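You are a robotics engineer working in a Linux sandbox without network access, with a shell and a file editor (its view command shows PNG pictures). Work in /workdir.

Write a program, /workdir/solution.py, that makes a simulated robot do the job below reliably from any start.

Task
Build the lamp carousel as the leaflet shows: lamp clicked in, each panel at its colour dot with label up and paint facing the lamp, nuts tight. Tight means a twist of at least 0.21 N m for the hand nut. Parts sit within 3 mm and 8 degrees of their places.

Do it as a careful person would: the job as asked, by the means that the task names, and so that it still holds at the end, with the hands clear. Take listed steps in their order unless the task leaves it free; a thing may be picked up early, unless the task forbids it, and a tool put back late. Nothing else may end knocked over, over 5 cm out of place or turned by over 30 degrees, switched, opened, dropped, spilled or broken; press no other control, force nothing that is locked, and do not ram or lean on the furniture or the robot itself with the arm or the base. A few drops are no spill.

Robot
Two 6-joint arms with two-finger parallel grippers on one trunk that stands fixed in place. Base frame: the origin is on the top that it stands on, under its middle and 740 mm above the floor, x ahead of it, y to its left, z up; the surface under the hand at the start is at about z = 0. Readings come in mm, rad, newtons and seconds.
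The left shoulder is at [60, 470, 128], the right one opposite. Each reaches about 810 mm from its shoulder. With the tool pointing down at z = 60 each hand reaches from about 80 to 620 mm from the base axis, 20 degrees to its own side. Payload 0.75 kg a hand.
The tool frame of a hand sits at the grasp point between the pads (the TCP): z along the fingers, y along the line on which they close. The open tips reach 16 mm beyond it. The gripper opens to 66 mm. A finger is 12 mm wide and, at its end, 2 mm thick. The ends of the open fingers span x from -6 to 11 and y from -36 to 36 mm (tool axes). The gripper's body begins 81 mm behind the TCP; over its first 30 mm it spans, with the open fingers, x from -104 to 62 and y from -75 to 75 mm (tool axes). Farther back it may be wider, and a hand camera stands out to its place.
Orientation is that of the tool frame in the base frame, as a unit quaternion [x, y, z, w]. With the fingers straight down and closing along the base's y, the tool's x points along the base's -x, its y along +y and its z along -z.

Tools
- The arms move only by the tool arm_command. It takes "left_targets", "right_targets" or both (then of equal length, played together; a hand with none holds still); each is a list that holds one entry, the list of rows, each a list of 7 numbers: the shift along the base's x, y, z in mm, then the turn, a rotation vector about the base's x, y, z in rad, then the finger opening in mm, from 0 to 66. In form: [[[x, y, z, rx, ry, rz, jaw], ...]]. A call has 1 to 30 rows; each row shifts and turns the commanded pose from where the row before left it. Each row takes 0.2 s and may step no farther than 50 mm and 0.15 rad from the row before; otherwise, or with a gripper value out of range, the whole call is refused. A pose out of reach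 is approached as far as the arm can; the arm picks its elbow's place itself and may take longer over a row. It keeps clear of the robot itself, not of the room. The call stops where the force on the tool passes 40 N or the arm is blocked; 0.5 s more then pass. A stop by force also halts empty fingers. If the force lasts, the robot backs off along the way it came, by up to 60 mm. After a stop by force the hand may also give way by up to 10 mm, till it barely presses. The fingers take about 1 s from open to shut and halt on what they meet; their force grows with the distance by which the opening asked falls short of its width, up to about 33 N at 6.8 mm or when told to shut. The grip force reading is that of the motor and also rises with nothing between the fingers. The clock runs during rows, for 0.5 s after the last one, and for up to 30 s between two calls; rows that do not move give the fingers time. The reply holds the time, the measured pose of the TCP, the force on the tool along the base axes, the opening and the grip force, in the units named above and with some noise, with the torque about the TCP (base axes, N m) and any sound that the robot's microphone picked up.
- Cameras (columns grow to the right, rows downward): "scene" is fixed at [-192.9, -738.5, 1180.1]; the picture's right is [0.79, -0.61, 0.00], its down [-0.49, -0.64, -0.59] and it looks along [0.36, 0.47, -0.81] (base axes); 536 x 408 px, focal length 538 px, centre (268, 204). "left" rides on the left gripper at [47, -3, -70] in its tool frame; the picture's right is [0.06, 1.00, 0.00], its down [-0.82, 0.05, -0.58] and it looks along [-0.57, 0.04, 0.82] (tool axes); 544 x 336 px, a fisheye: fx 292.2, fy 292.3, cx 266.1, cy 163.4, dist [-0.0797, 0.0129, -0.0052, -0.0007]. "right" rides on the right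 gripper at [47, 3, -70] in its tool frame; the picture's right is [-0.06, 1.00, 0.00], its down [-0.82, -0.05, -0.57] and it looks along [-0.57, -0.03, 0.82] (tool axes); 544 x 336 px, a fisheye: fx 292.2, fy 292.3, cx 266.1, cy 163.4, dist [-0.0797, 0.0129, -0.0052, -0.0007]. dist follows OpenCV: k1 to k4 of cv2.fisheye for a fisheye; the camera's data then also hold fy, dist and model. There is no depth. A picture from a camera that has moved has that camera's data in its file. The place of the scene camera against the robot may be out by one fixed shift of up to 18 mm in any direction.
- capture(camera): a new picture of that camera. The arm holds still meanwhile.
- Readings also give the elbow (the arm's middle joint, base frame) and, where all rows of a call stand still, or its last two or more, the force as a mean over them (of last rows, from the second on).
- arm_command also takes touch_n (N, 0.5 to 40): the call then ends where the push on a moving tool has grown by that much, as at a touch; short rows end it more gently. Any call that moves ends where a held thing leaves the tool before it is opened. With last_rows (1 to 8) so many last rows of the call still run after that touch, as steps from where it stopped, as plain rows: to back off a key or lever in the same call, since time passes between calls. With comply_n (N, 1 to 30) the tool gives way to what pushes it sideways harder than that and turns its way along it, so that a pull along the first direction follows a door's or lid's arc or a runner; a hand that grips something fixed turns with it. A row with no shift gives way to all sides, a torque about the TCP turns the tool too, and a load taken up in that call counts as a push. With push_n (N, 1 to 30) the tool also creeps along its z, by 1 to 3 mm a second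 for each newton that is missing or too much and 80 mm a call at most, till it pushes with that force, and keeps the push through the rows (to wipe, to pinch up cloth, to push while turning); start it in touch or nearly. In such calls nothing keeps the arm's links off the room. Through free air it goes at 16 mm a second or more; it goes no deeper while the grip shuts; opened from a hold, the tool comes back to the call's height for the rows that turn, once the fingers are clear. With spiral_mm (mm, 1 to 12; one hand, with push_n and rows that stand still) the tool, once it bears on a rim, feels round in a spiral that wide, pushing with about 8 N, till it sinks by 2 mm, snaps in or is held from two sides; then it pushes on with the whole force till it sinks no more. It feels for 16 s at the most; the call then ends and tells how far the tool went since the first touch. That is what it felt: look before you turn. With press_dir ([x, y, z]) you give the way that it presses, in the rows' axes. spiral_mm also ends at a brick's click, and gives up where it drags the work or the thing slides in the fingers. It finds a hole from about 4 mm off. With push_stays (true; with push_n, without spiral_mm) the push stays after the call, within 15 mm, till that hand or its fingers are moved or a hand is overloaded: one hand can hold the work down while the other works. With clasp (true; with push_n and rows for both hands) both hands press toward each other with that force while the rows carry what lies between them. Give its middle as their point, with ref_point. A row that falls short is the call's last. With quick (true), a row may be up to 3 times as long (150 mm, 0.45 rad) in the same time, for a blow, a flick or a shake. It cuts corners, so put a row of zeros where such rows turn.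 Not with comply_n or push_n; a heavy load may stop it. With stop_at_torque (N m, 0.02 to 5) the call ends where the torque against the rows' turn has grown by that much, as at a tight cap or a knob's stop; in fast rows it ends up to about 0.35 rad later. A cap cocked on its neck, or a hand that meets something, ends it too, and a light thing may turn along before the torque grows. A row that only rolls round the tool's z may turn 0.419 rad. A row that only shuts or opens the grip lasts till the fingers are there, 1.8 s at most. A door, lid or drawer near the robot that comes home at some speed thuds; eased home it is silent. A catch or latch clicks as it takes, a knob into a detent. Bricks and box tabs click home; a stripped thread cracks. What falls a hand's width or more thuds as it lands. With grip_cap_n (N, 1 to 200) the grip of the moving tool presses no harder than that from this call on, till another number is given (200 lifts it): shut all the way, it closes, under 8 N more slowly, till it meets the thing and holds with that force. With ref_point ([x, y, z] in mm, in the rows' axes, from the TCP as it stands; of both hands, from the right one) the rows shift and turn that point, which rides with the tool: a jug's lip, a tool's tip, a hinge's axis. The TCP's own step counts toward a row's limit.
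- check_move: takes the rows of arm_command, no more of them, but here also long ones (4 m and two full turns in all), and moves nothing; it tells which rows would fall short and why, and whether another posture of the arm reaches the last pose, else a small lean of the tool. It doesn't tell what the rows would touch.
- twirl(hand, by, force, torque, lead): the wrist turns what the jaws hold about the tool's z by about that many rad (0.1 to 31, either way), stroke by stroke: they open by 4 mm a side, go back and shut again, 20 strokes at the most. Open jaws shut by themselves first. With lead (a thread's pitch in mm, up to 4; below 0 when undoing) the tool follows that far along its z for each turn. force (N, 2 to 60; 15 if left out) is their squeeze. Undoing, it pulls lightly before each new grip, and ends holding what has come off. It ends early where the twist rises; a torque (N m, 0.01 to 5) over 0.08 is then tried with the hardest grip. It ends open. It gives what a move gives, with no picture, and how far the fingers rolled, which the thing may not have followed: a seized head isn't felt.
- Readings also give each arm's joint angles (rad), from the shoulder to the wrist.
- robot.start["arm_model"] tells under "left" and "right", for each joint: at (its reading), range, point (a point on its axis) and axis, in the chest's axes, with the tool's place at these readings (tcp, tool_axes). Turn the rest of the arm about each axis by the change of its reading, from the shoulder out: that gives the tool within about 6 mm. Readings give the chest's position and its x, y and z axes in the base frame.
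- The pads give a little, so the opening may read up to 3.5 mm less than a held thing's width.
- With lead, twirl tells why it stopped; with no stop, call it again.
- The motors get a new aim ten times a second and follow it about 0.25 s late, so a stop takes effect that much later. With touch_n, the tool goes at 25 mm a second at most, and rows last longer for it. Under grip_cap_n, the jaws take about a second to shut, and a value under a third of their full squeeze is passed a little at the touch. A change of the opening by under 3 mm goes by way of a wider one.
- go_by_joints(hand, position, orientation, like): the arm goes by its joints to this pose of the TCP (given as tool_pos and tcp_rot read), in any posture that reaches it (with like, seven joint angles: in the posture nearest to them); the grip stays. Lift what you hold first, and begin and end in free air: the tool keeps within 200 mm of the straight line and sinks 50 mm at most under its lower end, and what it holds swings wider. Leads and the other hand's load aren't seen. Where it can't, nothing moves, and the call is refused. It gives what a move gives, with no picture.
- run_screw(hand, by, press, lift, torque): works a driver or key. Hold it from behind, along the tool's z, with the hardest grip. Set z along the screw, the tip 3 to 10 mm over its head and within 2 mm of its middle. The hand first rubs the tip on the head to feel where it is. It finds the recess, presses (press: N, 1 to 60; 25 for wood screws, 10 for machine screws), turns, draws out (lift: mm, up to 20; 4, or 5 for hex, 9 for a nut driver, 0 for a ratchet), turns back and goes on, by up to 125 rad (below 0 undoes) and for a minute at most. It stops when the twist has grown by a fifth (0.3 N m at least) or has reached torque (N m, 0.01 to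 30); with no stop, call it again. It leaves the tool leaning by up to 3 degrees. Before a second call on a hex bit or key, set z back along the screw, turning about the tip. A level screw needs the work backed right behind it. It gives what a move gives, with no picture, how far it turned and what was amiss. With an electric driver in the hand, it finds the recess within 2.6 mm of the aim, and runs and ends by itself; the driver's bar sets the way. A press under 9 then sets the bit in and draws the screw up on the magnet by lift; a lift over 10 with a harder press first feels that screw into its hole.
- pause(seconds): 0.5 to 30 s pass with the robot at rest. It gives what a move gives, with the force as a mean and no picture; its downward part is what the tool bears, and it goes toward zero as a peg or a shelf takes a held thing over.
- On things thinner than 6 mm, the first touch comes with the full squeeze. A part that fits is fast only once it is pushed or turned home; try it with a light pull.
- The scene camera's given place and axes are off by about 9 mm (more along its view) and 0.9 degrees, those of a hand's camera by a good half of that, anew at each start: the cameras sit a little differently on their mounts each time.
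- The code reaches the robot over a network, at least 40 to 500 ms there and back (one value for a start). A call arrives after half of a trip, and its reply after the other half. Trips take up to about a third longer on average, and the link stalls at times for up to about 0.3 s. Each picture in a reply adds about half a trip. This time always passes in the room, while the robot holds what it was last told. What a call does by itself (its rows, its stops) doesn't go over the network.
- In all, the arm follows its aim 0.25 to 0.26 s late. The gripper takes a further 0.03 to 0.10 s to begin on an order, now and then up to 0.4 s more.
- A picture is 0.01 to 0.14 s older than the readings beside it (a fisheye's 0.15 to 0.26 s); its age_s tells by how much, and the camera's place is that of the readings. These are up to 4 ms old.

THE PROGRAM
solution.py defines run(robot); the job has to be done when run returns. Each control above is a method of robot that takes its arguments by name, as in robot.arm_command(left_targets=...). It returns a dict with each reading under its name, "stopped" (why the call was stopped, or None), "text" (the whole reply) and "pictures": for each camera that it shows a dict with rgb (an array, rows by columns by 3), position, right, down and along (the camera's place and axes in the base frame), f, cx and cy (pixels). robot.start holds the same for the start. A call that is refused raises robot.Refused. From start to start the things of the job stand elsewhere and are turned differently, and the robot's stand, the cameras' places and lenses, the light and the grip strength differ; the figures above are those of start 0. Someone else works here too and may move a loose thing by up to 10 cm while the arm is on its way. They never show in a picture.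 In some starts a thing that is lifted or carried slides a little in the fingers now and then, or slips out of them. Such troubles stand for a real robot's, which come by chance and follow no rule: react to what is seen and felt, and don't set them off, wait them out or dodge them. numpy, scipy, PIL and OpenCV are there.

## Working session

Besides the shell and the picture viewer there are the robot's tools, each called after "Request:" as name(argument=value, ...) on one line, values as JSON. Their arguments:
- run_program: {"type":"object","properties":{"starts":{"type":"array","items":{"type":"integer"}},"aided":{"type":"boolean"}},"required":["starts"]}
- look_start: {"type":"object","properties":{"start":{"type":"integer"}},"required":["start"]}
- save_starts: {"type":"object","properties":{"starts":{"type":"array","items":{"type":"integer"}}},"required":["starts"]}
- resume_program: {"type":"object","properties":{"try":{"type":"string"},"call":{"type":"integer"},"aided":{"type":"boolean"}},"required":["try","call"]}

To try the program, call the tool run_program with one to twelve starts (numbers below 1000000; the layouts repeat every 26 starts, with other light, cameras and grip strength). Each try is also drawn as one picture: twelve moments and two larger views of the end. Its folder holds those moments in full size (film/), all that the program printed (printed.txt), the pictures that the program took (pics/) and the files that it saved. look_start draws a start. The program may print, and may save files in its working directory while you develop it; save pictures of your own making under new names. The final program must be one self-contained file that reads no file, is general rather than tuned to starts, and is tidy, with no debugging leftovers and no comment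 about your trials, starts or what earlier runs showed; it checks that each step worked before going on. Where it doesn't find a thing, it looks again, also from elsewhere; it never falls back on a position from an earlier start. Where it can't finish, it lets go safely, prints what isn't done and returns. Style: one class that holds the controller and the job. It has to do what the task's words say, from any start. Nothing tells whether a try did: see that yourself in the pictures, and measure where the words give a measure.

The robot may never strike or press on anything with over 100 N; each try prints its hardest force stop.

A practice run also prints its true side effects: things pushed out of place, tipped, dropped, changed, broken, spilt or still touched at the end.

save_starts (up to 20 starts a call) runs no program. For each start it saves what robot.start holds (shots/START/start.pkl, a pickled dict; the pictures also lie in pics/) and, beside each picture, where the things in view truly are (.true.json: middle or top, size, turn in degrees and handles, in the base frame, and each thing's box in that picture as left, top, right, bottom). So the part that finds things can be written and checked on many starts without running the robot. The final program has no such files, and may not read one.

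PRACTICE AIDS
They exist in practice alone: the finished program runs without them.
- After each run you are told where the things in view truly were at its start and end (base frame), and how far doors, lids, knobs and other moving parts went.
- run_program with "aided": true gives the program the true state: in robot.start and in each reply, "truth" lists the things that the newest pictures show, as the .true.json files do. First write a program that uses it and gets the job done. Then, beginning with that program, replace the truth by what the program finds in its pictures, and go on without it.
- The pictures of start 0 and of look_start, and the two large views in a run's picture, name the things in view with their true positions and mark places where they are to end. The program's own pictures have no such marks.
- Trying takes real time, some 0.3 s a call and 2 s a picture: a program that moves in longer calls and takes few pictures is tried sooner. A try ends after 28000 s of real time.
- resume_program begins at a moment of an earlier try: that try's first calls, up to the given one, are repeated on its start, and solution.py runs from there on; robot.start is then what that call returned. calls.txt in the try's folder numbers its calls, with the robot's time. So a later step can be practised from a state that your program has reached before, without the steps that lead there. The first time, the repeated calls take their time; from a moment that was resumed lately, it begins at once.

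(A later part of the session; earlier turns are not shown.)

```bash
cd /workdir && cat src/d_core.py
```

```text
class Builder:
    """Keeps track of the arms and the parts, moves the arms, and does the job."""

    def __init__(self, robot):
        self.robot, self.rng = robot, np.random.default_rng(0)
        self.cov, self.things, self.arms = np.zeros((0, 0)), [], {}
        self.walls = [box((-150, 620), (-620, 420), (0, 150))]
        for side in SHOULDER:
            tool = self.tool_reading(robot.start, side)
            joints = solve_joints(side, tool)[0]
            arm = self.arms[side] = Record(
                kind="hand", name=side, index=self.new_states(ARM_SIGMA), errors=np.zeros(30), joints=joints, way=np.zeros(6),
                command=tool, lag=np.c_[np.zeros(6), FRICTION], lag_cov=np.zeros((6, 2, 2)) + np.diag([0.008, 0.002]) ** 2,
                opening=robot.start[side + "_width"], jaw=66.0, held=None,
                mount=inverse(tool) @ self.camera_reading(robot.start["pictures"][side]))
            arm.camera = Record(kind="camera", parent=arm, local=arm.mount, index=self.new_states(MOUNT_SIGMA))
        self.left, self.right = self.arms.values()

    # ------------------------------------------------------------ what is believed

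    def new_states(self, sigma):
        count = len(self.cov)
        self.cov = np.pad(self.cov, (0, len(sigma)))
        self.cov[count:, count:] = np.diag(np.square(sigma))
        return slice(count, len(self.cov))

    def add(self, kind, local, sigma, parent=None, name=None):
        thing = Record(kind=kind, name=name or kind, parent=parent, local=local, index=self.new_states(sigma))
        self.things.append(thing)
        return thing

    def assume(self, thing, parent, local, sigma):
        """Forgets what was known of a thing's pose and gives it a new one."""
        thing.parent, thing.local = parent, local
        self.cov[thing.index] = self.cov[:, thing.index] = 0
        self.loosen(thing, spread(*sigma))

    def loosen(self, thing, doubt):
        self.cov[thing.index, thing.index] += doubt

    def attach(self, thing, parent):
        """Lets a thing ride with another one from now on."""
        frame, slopes = self.frame(thing), self.relative_slopes(thing, parent)
        thing.parent, thing.local = parent, inverse(self.frame(parent)) @ frame
        self.cov[thing.index] = slopes @ self.cov
        self.cov[:, thing.index] = self.cov @ slopes.T

    def frame(self, thing):
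        if thing is None:
            return np.eye(4)
        if thing.kind == "hand":
            return chain(thing.name, thing.joints, thing.errors, thing.way)[-1]
        return self.frame(thing.parent) @ thing.local

    def relative(self, thing, other):
        return inverse(self.frame(other)) @ self.frame(thing)

    def slopes(self, thing):
        """How each error in the filter twists a thing, in the robot's base frame."""
        if thing is None:
            return np.zeros((6, len(self.cov)))
        if thing.kind == "hand":
            frames, out = chain(thing.name, thing.joints, thing.errors, thing.way), self.slopes(None)
            turns = joint_twists(frames)
            out[:, thing.index] = np.hstack([adjoint(frames[0]), turns, turns * thing.way, adjoint(frames[2])[:, :3],
                                             adjoint(frames[3])[:, :3], adjoint(frames[7])])
            return out
        out = self.slopes(thing.parent)
        out[:, thing.index] += adjoint(self.frame(thing))
        return out

    def relative_slopes(self, thing, other):
        return adjoint(inverse(self.frame(thing))) @ (self.slopes(thing) - self.slopes(other))

    def doubt(self, thing, other):
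        """The covariance of a thing's pose against another's, in the thing's axes."""
        slopes = self.relative_slopes(thing, other)
        out = slopes @ self.cov @ slopes.T
        return (out + out.T) / 2 + np.diag(np.repeat([0.1, 0.001], 3) ** 2)

    def correct(self, thing, other, twist, news):
        """Takes in a finding, with information news, that has moved a thing by this twist against another."""
        prior, goal = self.doubt(thing, other), self.relative(thing, other) @ from_twist(twist)
        gain = np.linalg.solve(prior, self.relative_slopes(thing, other) @ self.cov).T
        for share in (1, 0.7):
            change = gain @ to_twist(inverse(self.relative(thing, other)) @ goal) * share
            for arm in self.arms.values():
                arm.errors = arm.errors + change[arm.index]
            for each in self.things + [self.left.camera, self.right.camera]:
                each.local = each.local @ from_twist(change[each.index])
            if length(twist[3:]) < 0.01:
                break
        self.cov -= gain @ (prior - np.linalg.inv(np.linalg.inv(prior) + news)) @ gain.T
        self.cov = (self.cov + self.cov.T) / 2

    def constrain(self, thing, other, twist, slopes, sigma):
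        """Takes in that these measures of a thing's twist against another should come out as those of the twist given."""
        weighted = np.atleast_2d(slopes) / np.reshape(sigma, (-1, 1))
        news = weighted.T @ weighted
        self.correct(thing, other, np.linalg.solve(np.linalg.inv(self.doubt(thing, other)) + news, news @ twist), news)

    def solids(self, skip=(), cameras=False):
        """Everything that takes up room, in the base frame; for cameras, everything that hides something."""
        out = [] if cameras else ROBOT_SOLIDS + self.walls
        for thing in self.things:
            if not any(thing is each for each in skip):
                out += placed(self.frame(thing), SOLIDS[thing.kind])
        for arm in self.arms.values():
            if not any(arm is each for each in skip):
                frames = chain(arm.name, arm.joints, arm.errors)
                out += placed(frames[7], hand_solids(arm.opening) + finger_solids(arm.opening)) + placed(frames[3], [drum(48, -40, 340)])
        return out

    # ------------------------------------------------------------ seeing

    @staticmethod
    def camera_reading(picture):
        axes = np.array([picture["right"], picture["down"], picture["along"]]).T
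        return pose(Rotation.from_matrix(axes).as_matrix(), picture["position"])

    def snap(self, arm):
        """A picture from a hand's camera, with the fingers masked."""
        picture = self.robot.capture(camera=arm.name)["pictures"][arm.name]
        arm.joints = solve_joints(arm.name, self.camera_reading(picture) @ inverse(arm.mount))[0]
        return self.prepare(arm, picture)

    def prepare(self, arm, picture):
        shot = develop(picture)
        shot.arm = arm
        if arm.held is None and arm.opening > 15:
            self.see(shot, arm, 0.6)
        shot.free &= ~self.finger_mask(shot, arm.opening)
        if arm.opening > 60:
            arm.window = Record(lens=picture, free=shot.free)
        return shot

    def finger_mask(self, shot, opening):
        mask, back = np.zeros(shot.free.shape, np.uint8), inverse(shot.arm.camera.local)
        for side in (-1, 1):
            corners = np.array([(-28, 7.2, -55), (-11.3, 2.5, -9.5), (-2, 0, 16), (7.8, 0, 16), (7.8, 1.9, 16), (13.4, 14.1, -12), (17.5, 23.3, -33)])
            outline = project(shot.lens, apply(back, (corners + opening / 2 * Y) * (1, side, 1)))
            border = shot.lens["cx"] + side * 400
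            cv2.fillPoly(mask, [np.round(np.vstack([outline, (border, outline[-1, 1] - 28), (border, 500)])).astype(np.int32)], 1)
        return cv2.dilate(mask, np.ones((9, 9), np.uint8)) > 0

    def visible_edges(self, thing, camera, others):
        """The edges of a thing that a camera at this pose would have in its line of sight."""
        frame = self.frame(thing)
        eye = apply(inverse(frame), camera[:3, 3])
        edges = EDGES[thing.kind](eye)
        own = hidden(eye, edges[:, :3], SOLIDS[thing.kind], -2.2)
        return edges[~(own | hidden(camera[:3, 3], apply(frame, edges[:, :3]), others, 0.8))]

    def match(self, shot, thing, slack=0):
        """The best match of a thing's edges in a picture, or None if too little of it is in view."""
        camera = shot.arm.camera
        frame, prior = self.relative(thing, camera), self.doubt(thing, camera) + slack
        if thing.kind == "hand":
            edges = finger_edges(thing.opening)
        else:
            edges = self.visible_edges(thing, self.frame(camera), self.solids((thing, shot.arm), cameras=True))
        edges = edges[in_view(shot, project(shot.lens, apply(frame, edges[:, :3])))]
        if len(edges) < 12:
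            return None
        tries = [fine_match(shot, edges, frame, prior, twist, (3, 2, 2)) for twist in rough_matches(shot, edges, frame, prior, self.rng)]
        best = max(tries, key=lambda found: found.score)
        best.edges = edges
        return best

    def see(self, shot, thing, least=0.5, slack=None):
        """Corrects the filter by a thing in a picture, allowing for the slack if it fits much better so.

        Tells whether it was found, or None if it is out of view.
        """
        found = self.match(shot, thing)
        if found is None:
            return None
        if slack is not None and (found.share < 0.7 or found.surprise > 14):
            wider = self.match(shot, thing, slack)
            if wider.share > least + 0.05 and wider.surprise < 16 and wider.score > found.score + 7:
                self.loosen(thing, slack)
                found = wider
        if found.share < least or found.surprise > 30:
            return False
        self.correct(thing, shot.arm.camera, found.twist, found.news)
        return True

    # ------------------------------------------------------------ moving

    @staticmethod
    def tool_reading(reply, side):
        return pose(Rotation.from_quat(reply[side + "_tcp_rot"]).as_matrix(), reply[side + "_tool_pos"])

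    def read(self, reply):
        """Takes in the readings. The farther an arm has moved, the less is known of its remaining error."""
        self.reply = reply
        for arm in self.arms.values():
            joints = solve_joints(arm.name, self.tool_reading(reply, arm.name))[0]
            travel = length((joints - arm.joints) * (1.5, 1.5, 1, 1, 1, 0.4))
            arm.joints, arm.opening = joints, reply[arm.name + "_width"]
            if travel > 0.004:
                keep, drift = np.exp(-0.02 - travel / 0.6), slice(arm.index.start + DRIFT.start, arm.index.stop)
                arm.errors[DRIFT] *= keep
                self.cov[drift] *= keep
                self.cov[:, drift] *= keep
                self.cov[drift, drift] += np.diag(ARM_SIGMA[DRIFT] ** 2) * (1 - keep ** 2)

    def send(self, arm, commands, free=True, **options):
        """Commands a hand through these poses. In free air the outcome teaches the joints' friction."""
        for first in range(0, len(commands), 30):
            path = np.concatenate([[arm.command], commands[first:first + 30]])
            turns = Rotation.from_matrix(path[1:, :3, :3] @ np.swapaxes(path[:-1, :3, :3], 1, 2)).as_rotvec()
            rows = np.c_[np.diff(path[:, :3, 3], axis=0), turns.round(7), np.full(len(turns), arm.jaw)]
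            before = arm.joints
            reply = self.robot.arm_command(**{arm.name + "_targets": [rows.tolist()]}, **options)
            arm.command = path[-1]
            self.read(reply)
            if reply["stopped"] or any("out of reach" in key for key in reply):
                self.resync(arm)
                raise RuntimeError(f"the {arm.name} arm stopped: {reply['stopped'] or 'out of reach'}")
            self.learn_friction(arm, before, solve_joints(arm.name, path)[0], turns.any(), free)

    def learn_friction(self, arm, joints, aims, turned, free):
        """Each joint trails its aim by a bias and by the width of its friction, in the direction it last moved."""
        start, rests = joints, aims - droop(arm.name, aims) - arm.lag[:, 0]
        for rest in rests[1:]:
            ahead = np.clip(joints, rest - arm.lag[:, 1], rest + arm.lag[:, 1])
            arm.way, joints = np.clip(arm.way + (ahead - joints) / 0.002, -1, 1), ahead
        travel = length(aims[-1, :3] - aims[0, :3])
        arm.lag_cov += np.diag([0.0004 ** 2 + turned * 0.003 ** 2 + (0.006 * travel) ** 2, 0.0001 ** 2 + (0.002 * travel) ** 2])
        lead = rests[-1] - arm.joints
        taut = (abs(rests[-1] - joints) > arm.lag[:, 1] - 0.001) & (abs(joints - start) > 0.001)
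        way = np.where(taut, np.sign(rests[-1] - joints), np.sign(arm.joints - joints) * (abs(arm.joints - joints) > 0.003))
        way = np.where((way == 0) & (abs(lead) > arm.lag[:, 1]), np.sign(lead), way)
        for k in np.flatnonzero(way * free):
            slope = np.array([1, way[k]])
            gain = arm.lag_cov[k] @ slope / (slope @ arm.lag_cov[k] @ slope + 0.0015 ** 2)
            arm.lag[k] += gain * (lead[k] - way[k] * arm.lag[k, 1])
            arm.lag_cov[k] -= np.outer(gain, slope @ arm.lag_cov[k])
        arm.lag[:, 1] = np.clip(arm.lag[:, 1], 0.4 * FRICTION, 2 * FRICTION)

    def resync(self, arm):
        """After a stop the robot's own command is no longer known; it is taken to lie where the arm rests."""
        arm.command = chain(arm.name, arm.joints + droop(arm.name, arm.joints))[-1]
        arm.lag[:, 0] = 0
        arm.lag_cov[:, 0, 0] += 0.01 ** 2

    def slide(self, arm, way, point=(0, 0, 0), pace=12.0, free=True):
        """Shifts a point of the tool frame along a straight line."""
        count = max(2, int(np.ceil(length(way) / pace)))
        self.trace(arm, np.outer(np.arange(1, count + 1) / count, way), point, free)

    def trace(self, arm, offsets, point, free):
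        """Leads a point of the tool frame through these offsets, without turning, making up for the joints' friction."""
        command, joints, commands = arm.command, arm.joints, []
        for target in apply(self.frame(arm), point) + offsets:
            frames = chain(arm.name, joints, arm.errors, arm.way)
            place, twists = apply(frames[-1], point), joint_twists(frames)
            effect = twists[:3] + np.cross(twists[3:].T, place).T
            step = target - place
            for _ in range(2):
                command = pose(place=step) @ command
                aims = solve_joints(arm.name, pose(place=np.vstack([np.zeros(3), 0.01 * np.eye(3)])) @ command)[0]
                rest, slope = aims[0] - droop(arm.name, aims[0]) - arm.lag[:, 0] - joints, (aims[1:] - aims[0]).T / 0.01
                step = np.zeros(3)
                for _ in range(60):
                    lead = rest + slope @ step
                    change = lead - np.clip(lead, -arm.lag[:, 1], arm.lag[:, 1])
                    miss = target - place - effect @ change
                    if miss @ miss < 0.1 ** 2:
                        break
                    step = np.clip(step + 0.7 * miss, -20, 20)
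            command, joints = pose(place=step) @ command, joints + change
            commands.append(command)
        self.send(arm, commands + [command], free)

    def push(self, arm, way, pace=3.0):
        """Shifts only the command, so that the arm presses with about a newton for each mm that it can't follow."""
        count = max(1, int(np.ceil(length(way) / pace)))
        self.send(arm, [pose(place=way * (k + 1) / count) @ arm.command for k in range(count)], free=False)

    def settle(self, arm, goal, point=(0, 0, 0), within=0.5, tries=5):
        """Brings a point of the tool frame to a place. The height counts less."""
        for _ in range(tries):
            miss = goal - apply(self.frame(arm), point)
            if length(miss * (1, 1, 0.3)) < within:
                break
            self.slide(arm, miss, point)

    def set_jaw(self, arm, jaw, force=200):
        arm.jaw = float(np.clip(jaw, 0, 66))
        self.send(arm, [arm.command], free=False, grip_cap_n=force)

    def joints_for(self, arm, tools):
        """The joint readings at which the hand truly has these poses, and how far from its limits the arm is then."""
        guess = tools
        for _ in range(3):
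            joints = solve_joints(arm.name, guess)[0]
            guess = tools @ inverse(chain(arm.name, joints, arm.errors)[-1]) @ chain(arm.name, joints)[-1]
        joints, stretch = solve_joints(arm.name, guess)
        return joints, np.minimum(stretch - 4, 100 * np.minimum(joints - JOINT_LOW, JOINT_HIGH - joints).min(-1))

    def room(self, arm, joints, solids, opening=None, load=None):
        """The least gap between a hand, with its forearm and the balls that it carries, and the solids."""
        opening = arm.opening if opening is None else opening
        own = np.vstack([finger_balls(opening), balls(hand_solids(opening))] + ([] if load is None else [load]))
        frames = chain(arm.name, joints, arm.errors)
        centres = np.concatenate([apply(frames[7], own[:, :3]), apply(frames[3], np.outer((150, 200, 250, 300), Z))], -2)
        return clearance(centres, np.r_[own[:, 3], [45] * 4], solids)

    def travel(self, arm, tool, optional=False):
        """Takes a hand to a pose through free air, around whatever is in the way. Tells whether there was a way."""
        goal, margin = self.joints_for(arm, tool)
        path = self.route(arm, arm.joints, goal) if margin > -3 else None
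        if path is None:
            if optional:
                return False
            raise RuntimeError(f"the {arm.name} arm has no free way")
        steps = []
        for a, b in zip(path, path[1:]):
            fine = np.linspace(a, b, 60)
            tools = chain(arm.name, fine)[-1]
            turns = Rotation.from_matrix(tools[1:, :3, :3] @ np.swapaxes(tools[:-1, :3, :3], 1, 2)).magnitude()
            effort = np.r_[0, np.cumsum(np.maximum(length(np.diff(tools[:, :3, 3], axis=0)) / 30, turns / 0.1))] + np.arange(60) * 1e-6
            count = int(effort[-1]) + 3
            done = np.cumsum(np.minimum(1, (np.minimum(np.arange(count), np.arange(count)[::-1]) + 1) / 2.5))
            leg = np.interp(done / done[-1] * effort[-1], effort, np.linspace(0, 1, 60))[:, None] * (b - a) + a
            steps.append(leg + droop(arm.name, leg) + arm.lag[:, 0] + arm.lag[:, 1] * np.clip((b - a) / 0.004, -1, 1))
        self.send(arm, chain(arm.name, np.vstack(steps + [steps[-1][-1:]]))[-1])
        return True

    def route(self, arm, start, goal):
        """A short chain of free straight legs in joint space, found on a map of random postures."""
        solids = self.solids((arm, arm.held))
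        load = balls(placed(arm.held.local, SOLIDS[arm.held.kind])) if arm.held else None
        ends, weights = np.array([start, goal]), np.array([550, 500, 400, 250, 250, 90])
        end_tools, end_room = chain(arm.name, ends, arm.errors)[-1], self.room(arm, ends, solids, load=load)

        def clear(joints, margin):
            tools = chain(arm.name, joints, arm.errors)[-1]
            need = np.minimum(margin, (end_room - 1.5 + 0.15 * length(tools[:, None, :3, 3] - end_tools[:, :3, 3])).min(1))
            return (self.room(arm, joints, solids, load=load) > need) & (tools[:, 2, 2] < -0.3)

        def leg_is_clear(a, b, margin):
            joints = np.linspace(a, b, int(length((a - b) * weights) / 9) + 3)
            return clear(joints[2::6], margin).all() and clear(joints, margin).all()

        for margin, count in ((22, 60), (22, 200), (12, 300)):
            if leg_is_clear(start, goal, margin):
                return ends
            share = np.clip(self.rng.uniform(-0.7, 1.7, (count, 1)), 0, 1)
            size = self.rng.uniform(0.15, 1, (count, 1)) ** 2
            tools = chain(arm.name, start + share * (goal - start))[-1]
            inward = unit((SHOULDER[arm.name] - tools[:, :3, 3]) * (1, 1, 0))
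            offsets = size * (self.rng.normal(size=(count, 3)) * 70 + 190 * Z + inward * self.rng.uniform(-40, 200, (count, 1)))
            nodes, stretch = solve_joints(arm.name, pose(place=offsets) @ tools)
            nodes = np.clip(nodes + size * self.rng.normal(size=(count, 6)) * (0, 0, 0, 0.2, 0.25, 0.3), JOINT_LOW, JOINT_HIGH)
            nodes[:, 2] = np.maximum(nodes[:, 2], 0.55)
            nodes = np.vstack([ends, nodes[clear(nodes, margin + 3)]])
            costs, tested = (length((nodes[:, None] - nodes) * weights) + 25) ** 1.25, set()
            costs[0, 1] = costs[1, 0] = 0
            for _ in range(count // 3):
                before, path = dijkstra(costs, indices=1, return_predecessors=True)[1], [0]
                while path[-1] != 1 and before[0] >= 0:
                    path.append(before[path[-1]])
                for a, b in zip(path, path[1:]):
                    if (a, b) not in tested and not leg_is_clear(nodes[a], nodes[b], margin):
                        costs[a, b] = costs[b, a] = 0
                        break
                    tested.add((a, b))
                else:
                    for k in range(len(path) - 2, 0, -1):
                        if leg_is_clear(nodes[path[k - 1]], nodes[path[k + 1]], margin):
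                            del path[k]
                    if len(path) > 1:
                        return nodes[path]
        return None
```

```bash
cd /workdir && cat src/e_hands.py
```

```text
    # ------------------------------------------------------------ choosing grips and views

    def other(self, arm):
        return self.right if arm is self.left else self.left

    def merit(self, arm, tools, rise, opening, solids):
        """How comfortable each tool pose is, also when raised or drawn back; below zero it is of no use."""
        flat = tools.reshape(-1, 4, 4)
        joints, margin = self.joints_for(arm, np.array([flat, shift(0, 0, rise) @ flat, flat @ shift(0, 0, -45)]))
        margin, out = margin.min(0), np.full(len(flat), -1.0)
        good = np.flatnonzero((margin > 0) & (flat[:, 2, 2] < -0.4))
        if len(good):
            room = self.room(arm, joints[0, good], solids, opening)
            out[good] = np.where(room < 1.5, -1, np.minimum(margin[good] / 30, 1) ** 0.5 * np.clip(room / 12, 0, 1) ** 0.7
                                 * (1 - 0.03 * joints[0, good, 5] ** 2) * (1 - 0.1 * joints[0, good, 3] ** 2))
        return out.reshape(tools.shape[:-2])

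    def station_merit(self, arm, thing, frame, rise, options):
        """The merit of each grip, for each turn of a part that sits at this pose."""
        hold = HOLDS[thing.kind]
        solids = self.solids((thing, self.left, self.right))
        return self.merit(arm, frame @ hold.turns[:, None] @ options, rise + 8, min(hold.opening, hold.width + 10), solids)

    def plan(self, thing, seat, stops=(), least=0.25):
        """The next move that brings a part to a seat, by way of one of the stops if need be: merit, arm, grip and seat."""
        hold = HOLDS[thing.kind]
        lean = np.arccos(np.clip(-hold.grips[:, 2, 2], -1, 1))
        upright = np.cos(lean) ** 2 * np.where(hold.grips[:, 2, 0] > 0.01, 0.9, 1)

        def merits(place):
            return [self.station_merit(arm, thing, self.frame(place.parent) @ place.local, place.gates[0], hold.grips)
                    * np.exp(-(lean / place.lean) ** 2) for arm in self.arms.values()]

        def hop(start, end, place):
            moves = []
            for arm, here, there in zip(self.arms.values(), start, end):
                merit = np.maximum(here.max(0), 0) * np.maximum(there.max(0), 0) * upright
                best = merit.argmax()
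                moves.append(Record(merit=merit[best], arm=arm, grip=hold.turns[here[:, best].argmax()] @ hold.grips[best], seat=place))
            return max(moves, key=lambda move: move.merit)

        start, end = merits(seat_on(None, self.frame(thing), thing.rise)), merits(seat)
        moves = [hop(start, end, seat)]
        for stop in stops if moves[0].merit < least else ():
            middle = merits(stop)
            moves.append(hop(start, middle, stop))
            moves[-1].merit = 0.6 * min(moves[-1].merit, hop(middle, end, seat).merit)
        return max(moves, key=lambda move: move.merit)

    def expected_news(self, arm, thing, camera, solids):
        """What a picture from this camera pose would tell about a thing."""
        edges, frame = self.visible_edges(thing, camera, solids), inverse(camera) @ self.frame(thing)
        edges = edges[in_view(arm.window, project(arm.window.lens, apply(frame, edges[:, :3])))]
        if len(edges) < 15:
            return np.zeros((6, 6))
        _, normals, slope = edge_geometry(arm.window, edges, frame)
        slope = (normals[:, None] @ slope)[:, 0]
        return slope.T @ slope * min(1, 6 / np.sqrt(len(edges))) / 0.5 ** 2

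    def viewpoints(self, arm, point, solids, near=140, far=280):
        """Tool poses in free air from which the camera has a point in view, the nearest first."""
        yaw, lean, off, aside, distance = self.rng.uniform((-np.pi, -0.2, 0.25, -0.2, near), (np.pi, 1.1, 0.65, 0.2, far), (500, 5)).T
        target = arm.camera.local[:3, 3] + distance[:, None] * unit(np.c_[-np.sin(off), aside, np.cos(off)])
        tools = pose(place=point) @ pointing(yaw, lean) @ pose(place=-target)
        joints, margin = self.joints_for(arm, tools)
        good = np.flatnonzero((margin > 8) & (abs(joints[:, 5]) < 2.2) & (abs(joints[:, 3]) < 1.6))
        good = good[self.room(arm, joints[good], solids, 66) > 24] if len(good) else good
        return tools[good[np.argsort(distance[good])]]

    def watch(self, arm, thing, anchor, room_for=()):
        """Takes a hand to where its camera tells most about the foot of a thing against another one."""
        frame, prior = self.frame(thing), self.doubt(thing, anchor) + np.diag(np.repeat([1, 0.01], 3) ** 2)
        tools = self.viewpoints(arm, frame[:3, 3], self.solids((arm,)) + list(room_for))
        tools = tools[np.unique((np.linspace(0, 1, 24, endpoint=False) ** 1.5 * len(tools)).astype(int))[:len(tools)]]
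        hiding = [self.solids((arm, each), cameras=True) for each in (thing, anchor)]
        carry, costs = adjoint(self.relative(anchor, thing)), []
        for tool in tools:
            own, frames = (self.expected_news(arm, each, tool @ arm.camera.local, solids) for each, solids in zip((thing, anchor), hiding))
            vague = np.diag(np.repeat([3, 0.02], 3) ** -2.0)
            noise = np.linalg.inv(own + 1e-4 * vague) + carry @ np.linalg.inv(frames + vague) @ carry.T
            left = prior - prior @ np.linalg.solve(prior + noise, prior)
            costs.append(np.diag(left) @ (1, 1, 0.3, 900, 900, 900 * (len(HOLDS[thing.kind].turns) < 24)))
        for tool in tools[np.argsort(costs)[:4]]:
            if self.travel(arm, tool, optional=True):
                return True
        return False

    def park(self, arm):
        """Takes a hand back towards its own shoulder, high above the work."""
        side = np.sign(SHOULDER[arm.name][1])
        self.travel(arm, shift(250, side * 370, 290) @ pointing(-side * 0.5, 0))

    # ------------------------------------------------------------ taking and putting

    def servo(self, arm, goal, point, look, within, turn_within):
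        """Looks and corrects until a hand has the pose that goal() gives, best of all at one point of its tool frame."""
        turned = 0
        for step in range(6):
            look()
            tool = goal()
            miss = apply(tool, point) - apply(self.frame(arm), point)
            if turned < 2 and length(to_twist(inverse(self.frame(arm)) @ tool)[3:]) > turn_within:
                self.travel(arm, tool)
                turned += 1
            elif length(miss * (1, 1, 0.2)) < within * (1 + step / 4):
                return
            self.settle(arm, apply(tool, point), point, 0.6 * within)

    def take(self, arm, thing, grip):
        hold = HOLDS[thing.kind]
        self.set_jaw(arm, hold.opening)
        self.travel(arm, self.frame(thing) @ grip @ shift(0, 0, -45))

        def look():
            shot = self.snap(arm)
            if thing.parent is not None:
                self.see(shot, thing.parent)
            if not self.see(shot, thing) and thing.parent is None:
                raise RuntimeError(f"the {thing.name} isn't where it was")

        self.servo(arm, lambda: self.frame(thing) @ grip @ shift(0, 0, -45), PINCH, look, 1.5, 1.5 * DEG)
        for back, within in ((22, 3), (7, 2), (0, 0.6)):
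            self.settle(arm, apply(self.frame(thing) @ grip, PINCH - back * Z), PINCH, within)
        self.set_jaw(arm, 0, hold.force)
        if not hold.width - 5 < arm.opening < hold.width + 3:
            raise RuntimeError(f"the fingers missed the {thing.name}")
        self.grasped(arm, thing)
        self.settle(arm, apply(self.frame(arm), PINCH) + (thing.rise + 10) * Z, PINCH, 1.5, 2)

    def grasped(self, arm, thing):
        """The fingers have centred a part between them, and turned it to lie along their pads."""
        arm.held = thing
        self.attach(thing, arm)
        pinch, across = apply(inverse(thing.local), PINCH), thing.local[1, :3]
        middle = pinch * (0, thing.kind == "panel", 1) + 85 * unit(pinch * (1, 1, 0)) * (thing.kind == "ring")
        self.loosen(thing, self.play(arm, 0.6, 1.5, 0.012, 0.03))
        axes = [Z] + [np.cross(Z, unit(middle * (1, 1, 0)) if thing.kind == "ring" else X)] * (thing.kind in ("panel", "ring"))
        slopes = np.array([np.r_[across, np.cross(middle, across)]] + [np.r_[0, 0, 0, np.cross(axis, across)] for axis in axes])
        miss = np.array([apply(thing.local, middle)[1]] + [axis @ across for axis in axes])
        self.constrain(thing, arm, np.linalg.lstsq(slopes, -miss, rcond=None)[0], slopes, [0.3] + [0.012] * len(axes))

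    @staticmethod
    def play(arm, along, across, pitch, roll):
        """Doubt about a held part: shifts along and across the pads, and turns within them and against them."""
        about = adjoint(inverse(arm.held.local) @ pose(place=PINCH))
        return about @ spread(along, across, along, roll, pitch, roll) @ about.T

    def check_load(self, arm, shot):
        """Finds the part that a hand holds in a picture; it may have slid."""
        self.loosen(arm.held, self.play(arm, 0.15, 0.1, 0.002, 0.001))
        return self.see(shot, arm.held, 0.45, self.play(arm, 3, 0.7, 0.05, 0.01))

    def put(self, arm, seat):
        thing, helper = arm.held, self.other(arm)
        hold = HOLDS[thing.kind]
        merit = self.station_merit(arm, thing, self.frame(seat.parent) @ seat.local, seat.gates[0], inverse(thing.local)[None])[:, 0]
        local = seat.local @ hold.turns[merit.argmax()]

        def goal(height):
            return self.frame(seat.parent) @ shift(0, 0, height) @ local @ inverse(thing.local)

        def look():
            for each in (arm, helper):
                shot = self.snap(each)
                self.see(shot, seat.parent)
                self.check_load(arm, shot)

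        self.travel(arm, goal(seat.gates[0] + 10))
        shot = self.snap(arm)
        self.see(shot, seat.parent)
        self.check_load(arm, shot)
        for gate, below in zip(seat.gates, [height + 8 for height in seat.gates[1:]] + [0]):
            self.watch(helper, thing, seat.parent, placed(goal(0), hand_solids(arm.opening)))
            self.servo(arm, lambda: goal(gate + 5), thing.local[:3, 3], look, 0.5, 1.0 * DEG)
            if not self.lower(arm, local, seat, gate, below):
                self.note("NOT DOWN")
        return local

    def height_over(self, thing, seat):
        return (inverse(seat.local) @ self.relative(thing, seat.parent))[2, 3]

    def lower(self, arm, local, seat, gate, end):
        """Lets a part down past a gate, feeling round for the opening where it catches. Tells whether it got down."""
        thing = arm.held
        for height in [level for level in (gate + 1.5, gate - 4, gate - 17, gate - 45, gate - 85) if level > end + 4] + [end]:
            lever = 0.7 * max(0, gate - height) * Z
            point, asked = apply(thing.local, lever), height
            for attempt in range(4):
                way = apply(self.frame(seat.parent) @ local, lever + asked * Z) - apply(self.frame(arm), point)
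                if attempt < 2:
                    self.slide(arm, way, point, 6, free=False)
                else:
                    turn = np.linspace(0, 4 * np.pi, 20)
                    self.trace(arm, way * (1, 1, 0) + spin(2, turn)[:, :3, 0] * (attempt * np.sin(turn / 4))[:, None] * 0.8 - 2 * Z, point, False)
                self.note("lower", height, attempt, to_twist(inverse(local) @ self.relative(thing, seat.parent)) * np.repeat([1, 1 / DEG], 3), self.reply[arm.name + "_contact_force"])
                now = self.height_over(thing, seat)
                if now < height + 1.8:
                    break
                asked = max(height, now - 2.5)
            else:
                return False
        return True

    def release(self, arm, parent, local, sigma):
        thing = arm.held
        self.set_jaw(arm, min(HOLDS[thing.kind].opening, HOLDS[thing.kind].width + 10))
        arm.held = None
        self.assume(thing, parent, local, sigma)
        self.slide(arm, -45 * self.frame(arm)[:3, 2], PINCH)
```

```bash
cd /workdir && cat src/x_dev.py; cat tmp/common.py; cat tmp/mk.sh; cat tools/build.py tools/st.py tools/layouts.py
```

```text
# ================= dev harness
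import pickle, time, os, traceback, copy
cv2.setNumThreads(1)
np.set_printoptions(precision=2, suppress=True, linewidth=220)


class Tap:
    def __init__(s, robot):
        s.r = robot; s.start = robot.start; s.Refused = getattr(robot, 'Refused', KeyError); s.n = 0; s.log = []; s.truth = {}; s.events = []; s.t = 0

    def __getattr__(s, name):
        if name.startswith('_'): raise AttributeError(name)
        def call(**k):
            r = getattr(s.r, name)(**k); s.n += 1; s.t = r.get('time_s', s.t)
            if r.get('heard') or r.get('stopped'): s.events.append((s.n, r.get('heard'), r.get('stopped')))
            s.log.append((s.n, name, k, {a: b for a, b in r.items() if a != 'pictures'}))
            if 'truth' in r and name == 'capture': s.truth = r['truth']
            return r
        return call


def overlay(shot, marks, sc=2):
    im = cv2.resize(shot.lens['rgb'][:, :, ::-1], None, fx=sc, fy=sc, interpolation=cv2.INTER_CUBIC).copy()
    for name, uv, fits in marks:
        for p, f in zip(uv, fits):
            cv2.circle(im, tuple(np.round(((p + 0.5) * sc - 0.5) * 16).astype(int)), 14, (0, 255, 0) if f > .5 else (255, 0, 255), -1, cv2.LINE_AA, 4)
    return cv2.rotate(im, cv2.ROTATE_180)


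class Dev(Builder):
    quiet = False; files = True

    def __init__(s, robot):
        s.out = open('dev.txt', 'a') if s.files else None; s.shot = None
        Builder.__init__(s, robot if isinstance(robot, Tap) else Tap(robot))

    def note(s, *a):
        while getattr(s.robot, 'events', None): s.note('EVENT', s.robot.events.pop(0))
        t = f'[{s.robot.n} {s.robot.t:.0f}s cpu{time.process_time():.0f}] ' + ' '.join(str(x) for x in a)
        if s.out: s.out.write(t + '\n'); s.out.flush()
        elif not s.quiet: print(t)

    def state(s):
        return {k: v for k, v in s.__dict__.items() if k not in ('robot', 'out', 'shot')}

    def flush_shot(s):
        if s.shot is not None and s.files:
            os.makedirs('ov', exist_ok=True); cv2.imwrite(f'ov/{s.shot.n:04d}.jpg', overlay(s.shot, s.shot.marks), [1, 88])
        s.shot = None

    def prepare(s, arm, picture):
        s.flush_shot()
        if s.files:
            os.makedirs('st', exist_ok=True); pickle.dump((s.state(), arm.name, picture), open(f'st/{s.robot.n:04d}.pkl', 'wb'))
        shot = Builder.prepare(s, arm, picture); s.mark(shot); return shot

    def mark(s, shot):
        if not hasattr(shot, 'marks'): shot.marks = []; shot.n = s.robot.n; s.shot = shot

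    def match(s, shot, thing, *a, **k):
        s.mark(shot); fr = s.relative(thing, shot.arm.camera); sg = np.sqrt(np.diag(s.doubt(thing, shot.arm.camera)))
        f = Builder.match(s, shot, thing, *a, **k)
        if f is not None:
            shot.marks.append((thing.name, project(shot.lens, apply(fr @ from_twist(f.twist), f.edges[:, :3])), f.fits))
            if thing.kind != 'hand' or f.share < 0.8:
                s.note(f'  {shot.arm.name[0]} sees {thing.name} n{len(f.edges)} sh{f.share:.2f} sur{f.surprise:.1f}', f.twist[:3].round(1), (f.twist[3:] / DEG).round(1), 'sg', sg[:3].round(1), (sg[3:] / DEG).round(1))
        else: s.note(f'  {shot.arm.name[0]} no view of {thing.name}')
        return f

    def travel(s, arm, tool, **k):
        r = Builder.travel(s, arm, tool, **k)
        e = to_twist(inverse(tool) @ s.frame(arm))
        s.note('travel', arm.name[0], tool[:3, 3].round(), 'q', arm.joints, 'miss', e[:3].round(1), (e[3:] / DEG).round(1), '' if r else 'NO WAY'); return r

    def slide(s, arm, way, point=(0, 0, 0), *a, **k):
        p = apply(s.frame(arm), point); Builder.slide(s, arm, way, point, *a, **k)
        s.note('slide', arm.name[0], way.round(1), 'miss', (apply(s.frame(arm), point) - p - way).round(1))

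    def set_jaw(s, arm, *a, **k):
        Builder.set_jaw(s, arm, *a, **k); s.note('jaw', arm.name[0], arm.jaw, '->', arm.opening, s.reply[arm.name + '_gripper_force'])

    def save(s, tag):
        pickle.dump((s.state(), s.robot.n), open(f'ck_{tag}.pkl', 'wb')); s.note('CHECKPOINT', tag)

    @classmethod
    def resume(c, robot, path):
        s = c.__new__(c); s.out = open('dev.txt', 'a'); s.shot = None; s.robot = Tap(robot)
        st, s.robot.n = pickle.load(open('/workdir/runs/' + path, 'rb')); s.__dict__.update(st); return s

    def real(s, thing):
        names = {'lamp': 'xenon lamp', 'narrow tube': 'narrow filter tube', 'wide tube': 'wide filter tube', 'lid': 'filter lid', 'spacer': 'spacer tube', 'ring': 'top ring', 'nut': 'hand nut', 'base': 'carousel base'}
        name = names.get(thing.kind) or thing.name.replace('panel', 'exposure panel')
        tr = s.robot.truth; tr = tr['things'] if isinstance(tr, dict) and tr else tr
        s.note('TRUE', thing.name, [(t['centre'], t['yaw'], t['tilt']) for t in tr if t['name'] == name], 'est', s.frame(thing)[:3, 3].round(1))

    def finish(s):
        s.flush_shot(); pickle.dump(s.robot.log, open('log.pkl', 'wb'))

    def from_truth(s, truth):
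        tr = {}
        for t in (truth['things'] if isinstance(truth, dict) else truth): tr.setdefault(t['name'], []).append(t)
        at = lambda t, a=0, z=0: shift(t['centre'][0], t['centre'][1], z) @ spin(2, (t['yaw'] + a) * DEG)
        flat = lambda d, a: (d, d, 0.02, 1e-4, 1e-4, a * DEG)
        s.base = s.add('base', at(tr['carousel base'][0], 90), flat(2, 1))
        P = np.array([tr[c + ' exposure panel'][0]['centre'] for c in ('yellow', 'blue', 'purple', 'orange') if c + ' exposure panel' in tr])
        t = tr['red exposure panel'][0]; s.panel_rack = s.add('panel rack', at(t, 90) @ shift(-38, 0, 0), flat(3, 1))
        s.panels = {c: s.add('panel', sl, (0.7, 0.8, 0.1, 0.01, 0.03, 0.015), s.panel_rack, c + ' panel') for c, sl in zip(('yellow', 'green', 'blue', 'purple', 'red', 'orange'), RACK_SLOTS)}
        s.lamp_rack = s.add('lamp rack', at(tr['xenon lamp'][0], 90) @ shift(0, -78, 0), flat(2, 1))
        s.lamp = s.add('lamp', RACK_PEGS[0], (0.5, 0.5, 0.1, 0.015, 0.015, 1e-4), s.lamp_rack)
        s.spacers = [s.add('spacer', p, (0.5, 0.5, 0.1, 0.01, 0.01, 1e-4), s.lamp_rack) for p in RACK_PEGS[1:]]
        s.narrow = s.add('narrow tube', at(tr['narrow filter tube'][0]), flat(2, 0.01))
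        s.wide = s.add('wide tube', at(tr['wide filter tube'][0]), flat(2, 0.01))
        s.lid = s.add('lid', at(tr['filter lid'][0]), flat(2, 0.01))
        s.ring = s.add('ring', at(tr['top ring'][0], 90, 14), flat(2, 1))
        s.nuts = [s.add('nut', at(t), flat(2, 0.01)) for t in tr.get('hand nut', [])]
        s.walls = []
        for t in s.things: t.rise = {'lamp': 14, 'spacer': 30, 'panel': 16}.get(t.kind, 0)

def carry(b, thing, seat, stops=()):
    for k in range(3):
        m = b.plan(thing, seat, stops); arm = m.arm; st = m.seat
        b.note('=== ', thing.name, arm.name, 'merit', m.merit, 'lean', np.arccos(-m.grip[2, 2] - 1e-9) / DEG, 'final' if st is seat else 'relay')
        b.park(b.other(arm))
        b.take(arm, thing, m.grip)
        b.check_load(arm, b.snap(arm))
        local = b.put(arm, st)
        b.note('seated', to_twist(inverse(local) @ b.relative(thing, b.base)) * np.repeat([1, 1 / DEG], 3))
        b.release(arm, b.base, local, (0.6, 0.6, 1, 0.01, 0.02, 0.01))
        thing.rise = st.gates[0]
        s = b.snap(b.other(arm)); b.see(s, b.base); b.see(s, thing)
        b.note('left', to_twist(inverse(local) @ b.relative(thing, b.base)) * np.repeat([1, 1 / DEG], 3)); b.real(thing)
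        b.save(thing.name.split()[0] + str(b.robot.n))
        if st is seat: return

#!/bin/bash
# usage: mk.sh checkpoint  < body
cd /workdir
{ cat tmp/common.py; echo "def run(robot):"; echo "    b = Dev.resume(robot, '$1'); L, R = b.left, b.right"; echo "    try:"; sed 's/^/        /'; echo "    except Exception:"; echo "        b.note(traceback.format_exc()); print(traceback.format_exc()[-150:])"; echo "    b.finish()"; } > tmp/job.py
python3 tools/build.py tmp/job.py
import sys,glob
# usage: build.py [devjob.py] -> solution.py ; also tmp/sol.py for import
src=''.join(open(f).read() for f in sorted(glob.glob('/workdir/src/[a-m]_*.py')))
open('/workdir/tools/sol.py','w').write(src+open('/workdir/src/x_dev.py').read())
if len(sys.argv)>1 and sys.argv[1]!='lib':
    src='import os\nos.environ["OMP_NUM_THREADS"]=os.environ["OPENBLAS_NUM_THREADS"]="1"\n'+src+open('/workdir/src/x_dev.py').read()+open(sys.argv[1]).read()
if sys.argv[1:]!=['lib']: open('/workdir/solution.py','w').write(src)
import os; os.environ['OMP_NUM_THREADS']='1'
from rect import *
from mont import mont
Dev.files=False
def load(run,n,see=()):
    st,name,pic=pickle.load(open(f'/workdir/runs/{run}/st/{n:04d}.pkl','rb'))
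    b=Dev.__new__(Dev); b.__dict__.update(st); b.out=None; b.shot=None; b.robot=Record(n=n,t=0)
    s=b.prepare(b.arms[name],pic)
    for t in see: b.see(s,eval('b.'+t))
    return b,s
def log(run): return pickle.load(open(f'/workdir/runs/{run}/log.pkl','rb'))
from st import *
import json
def layout(s):
    st=pickle.load(open(f'/workdir/shots/{s}/start.pkl','rb')); th={}
    for c in ['scene','left','right']:
        for t in json.load(open(f'/workdir/shots/{s}/pics/000_{c}.true.json'))['things']: th[(t['name'],tuple(t['centre']))]=t
    return st,list(th.values())
```

```bash
cd /workdir && rm -f tmp/S.pkl; cat runs/016_start10/dev.txt | cut -c1-220; cat runs/016_start10/calls.txt | tail -25 | cut -c1-250; ls runs
```

```text
[242 0s cpu2] ===  red panel left merit 0.5393635424764497 lean 16.000000207866513 relay
[243 366s cpu3] travel r [ 250. -370.  290.] q [-0.67 -0.22  1.71  0.01  1.55 -0.15] miss [  95.6 -282.5   29.5] [ 4.3 -2.8 56.4] 
[244 368s cpu3] jaw l 23.0 -> 23.1 0.0
[245 371s cpu3] travel l [209. 285. 169.] q [-0.83 -0.56  2.28 -0.09  1.15  0.36] miss [-2.7  0.3 -5.4] [1.  0.  0.2] 
[246 371s cpu3]   l sees panel rack n44 sh0.97 sur9.5 [2.5 2.9 0.7] [ 0.1 -0.2 -0.1] sg [1.3 1.3 0.9] [0.2 0.2 0.3]
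[246 371s cpu3]   l sees red panel n50 sh0.76 sur16.0 [-2.8  0.6  0. ] [-0.5 -0.8 -0.4] sg [0.7 0.9 0.4] [0.6 1.7 0.9]
[247 373s cpu3] travel l [204. 286. 169.] q [-0.86 -0.59  2.32 -0.05  1.12  0.33] miss [ 0.9  1.9 -0.2] [-0.1 -0.2  0.3] 
[248 374s cpu3] slide l [-1.5 -1.6  0. ] miss [ 0.2  0.3 -0.2]
[249 374s cpu4]   l sees panel rack n44 sh0.99 sur1.0 [0.3 0.3 0.1] [ 0.  -0.  -0.1] sg [0.7 0.6 0.6] [0.2 0.2 0.2]
[249 374s cpu4]   l sees red panel n54 sh0.69 sur3.3 [ 0.3 -0.1  0.3] [-0.1 -0.2 -0.1] sg [0.3 0.7 0.4] [0.4 0.2 0.2]
[250 376s cpu4] slide l [  2.4  -6.  -21.1] miss [-2.5  1.9 -3. ]
[251 378s cpu4] slide l [ 2.5 -1.9  3. ] miss [ 1.8 -0.4  1.4]
[252 379s cpu4] slide l [ -0.   -3.4 -15.8] miss [-1.4  0.3  0.5]
[253 380s cpu4] slide l [ 2.2 -2.1 -7.2] miss [-0.5  0.1  0.3]
[254 382s cpu4] jaw l 0.0 -> 2.0 30.9
[255 383s cpu4] slide l [ 0.  0. 26.] miss [-0.   0.4  0.2]
[256 383s cpu4]   l sees red panel n46 sh0.85 sur4.6 [ 0.6 -0.4 -0.2] [-0.6 -0.7  0.1] sg [1.3 1.7 0.9] [0.8 0.6 0.6]
[257 392s cpu5] travel l [363.  -9. 160.] q [-0.99  0.64  0.87 -0.11  1.4   0.54] miss [-3.9 -5.2  4.7] [-0.2  0.8 -1.2] 
[258 392s cpu6]   l sees base n97 sh0.84 sur1.1 [ 0.2 -0.9 -0.2] [-0.1 -0.1 -0. ] sg [1.  1.  0.8] [0.2 0.2 0.2]
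[258 392s cpu6]   l sees red panel n46 sh0.89 sur3.6 [-0.4  0.4  0.2] [0.1 0.1 0.1] sg [0.2 1.2 0.5] [0.6 0.1 0.2]
[258 392s cpu6] Traceback (most recent call last):
  File "solution.py", line 1288, in run
    seat = free.pop(c); carry(b, b.panels[c], seat, list(free.values()))
                        ~~~~~^^^^^^^^^^^^^^^^^^^^^^^^^^^^^^^^^^^^^^^^^^^
  File "solution.py", line 1273, in carry
    local = b.put(arm, st)
  File "solution.py", line 1109, in put
    self.watch(helper, thing, seat.parent, placed(goal(0), hand_solids(arm.opening)))
    ~~~~~~~~~~^^^^^^^^^^^^^^^^^^^^^^^^^^^^^^^^^^^^^^^^^^^^^^^^^^^^^^^^^^^^^^^^^^^^^^^
  File "solution.py", line 1020, in watch
    if self.travel(arm, tool, optional=True):
       ~~~~~~~~~~~^^^^^^^^^^^^^^^^^^^^^^^^^^
  File "solution.py", line 1218, in travel
    r = Builder.travel(s, arm, tool, **k)
  File "solution.py", line 887, in travel
    self.send(arm, chain(arm.name, np.vstack(steps + [steps[-1][-1:]]))[-1])
    ~~~~~~~~~^^^^^^^^^^^^^^^^^^^^^^^^^^^^^^^^^^^^^^^^^^^^^^^^^^^^^^^^^^^^^^^
  File "solution.py", line 773, in send
    reply = self.robot.arm_command(**{arm.name + "_targets": [rows.tolist()]}, **options)
  File "solution.py", line 1161, in call
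    r = getattr(s.r, name)(**k); s.n += 1; s.t = r.get('time_s', s.t)
           ~~~~~~~~~~~~^^
Refused: row 1 steps farther than a row can; nothing moved

234 352.6 s arm_command
235 353.9 s arm_command
236 355.2 s arm_command
237 355.4 s capture
238 355.9 s capture
239 357.3 s arm_command
240 359.0 s arm_command
241 359.2 s capture
242 359.7 s capture
243 366.4 s arm_command
244 367.5 s arm_command
245 370.9 s arm_command
246 371.1 s capture
247 373.2 s arm_command
248 374.5 s arm_command
249 374.7 s capture
250 376.5 s arm_command
251 377.8 s arm_command
252 379.1 s arm_command
253 380.4 s arm_command
254 381.7 s arm_command
255 383.3 s arm_command
256 383.7 s capture
257 391.6 s arm_command
258 391.8 s capture
002_start1
004_start10
005_start18
006_start10
007_start10
007_start18
007_start7
008_start10
009_start10
009_start18
010_start10
011_start10
012_start10
013_start10
014_start10
015_start10
016_start10
```

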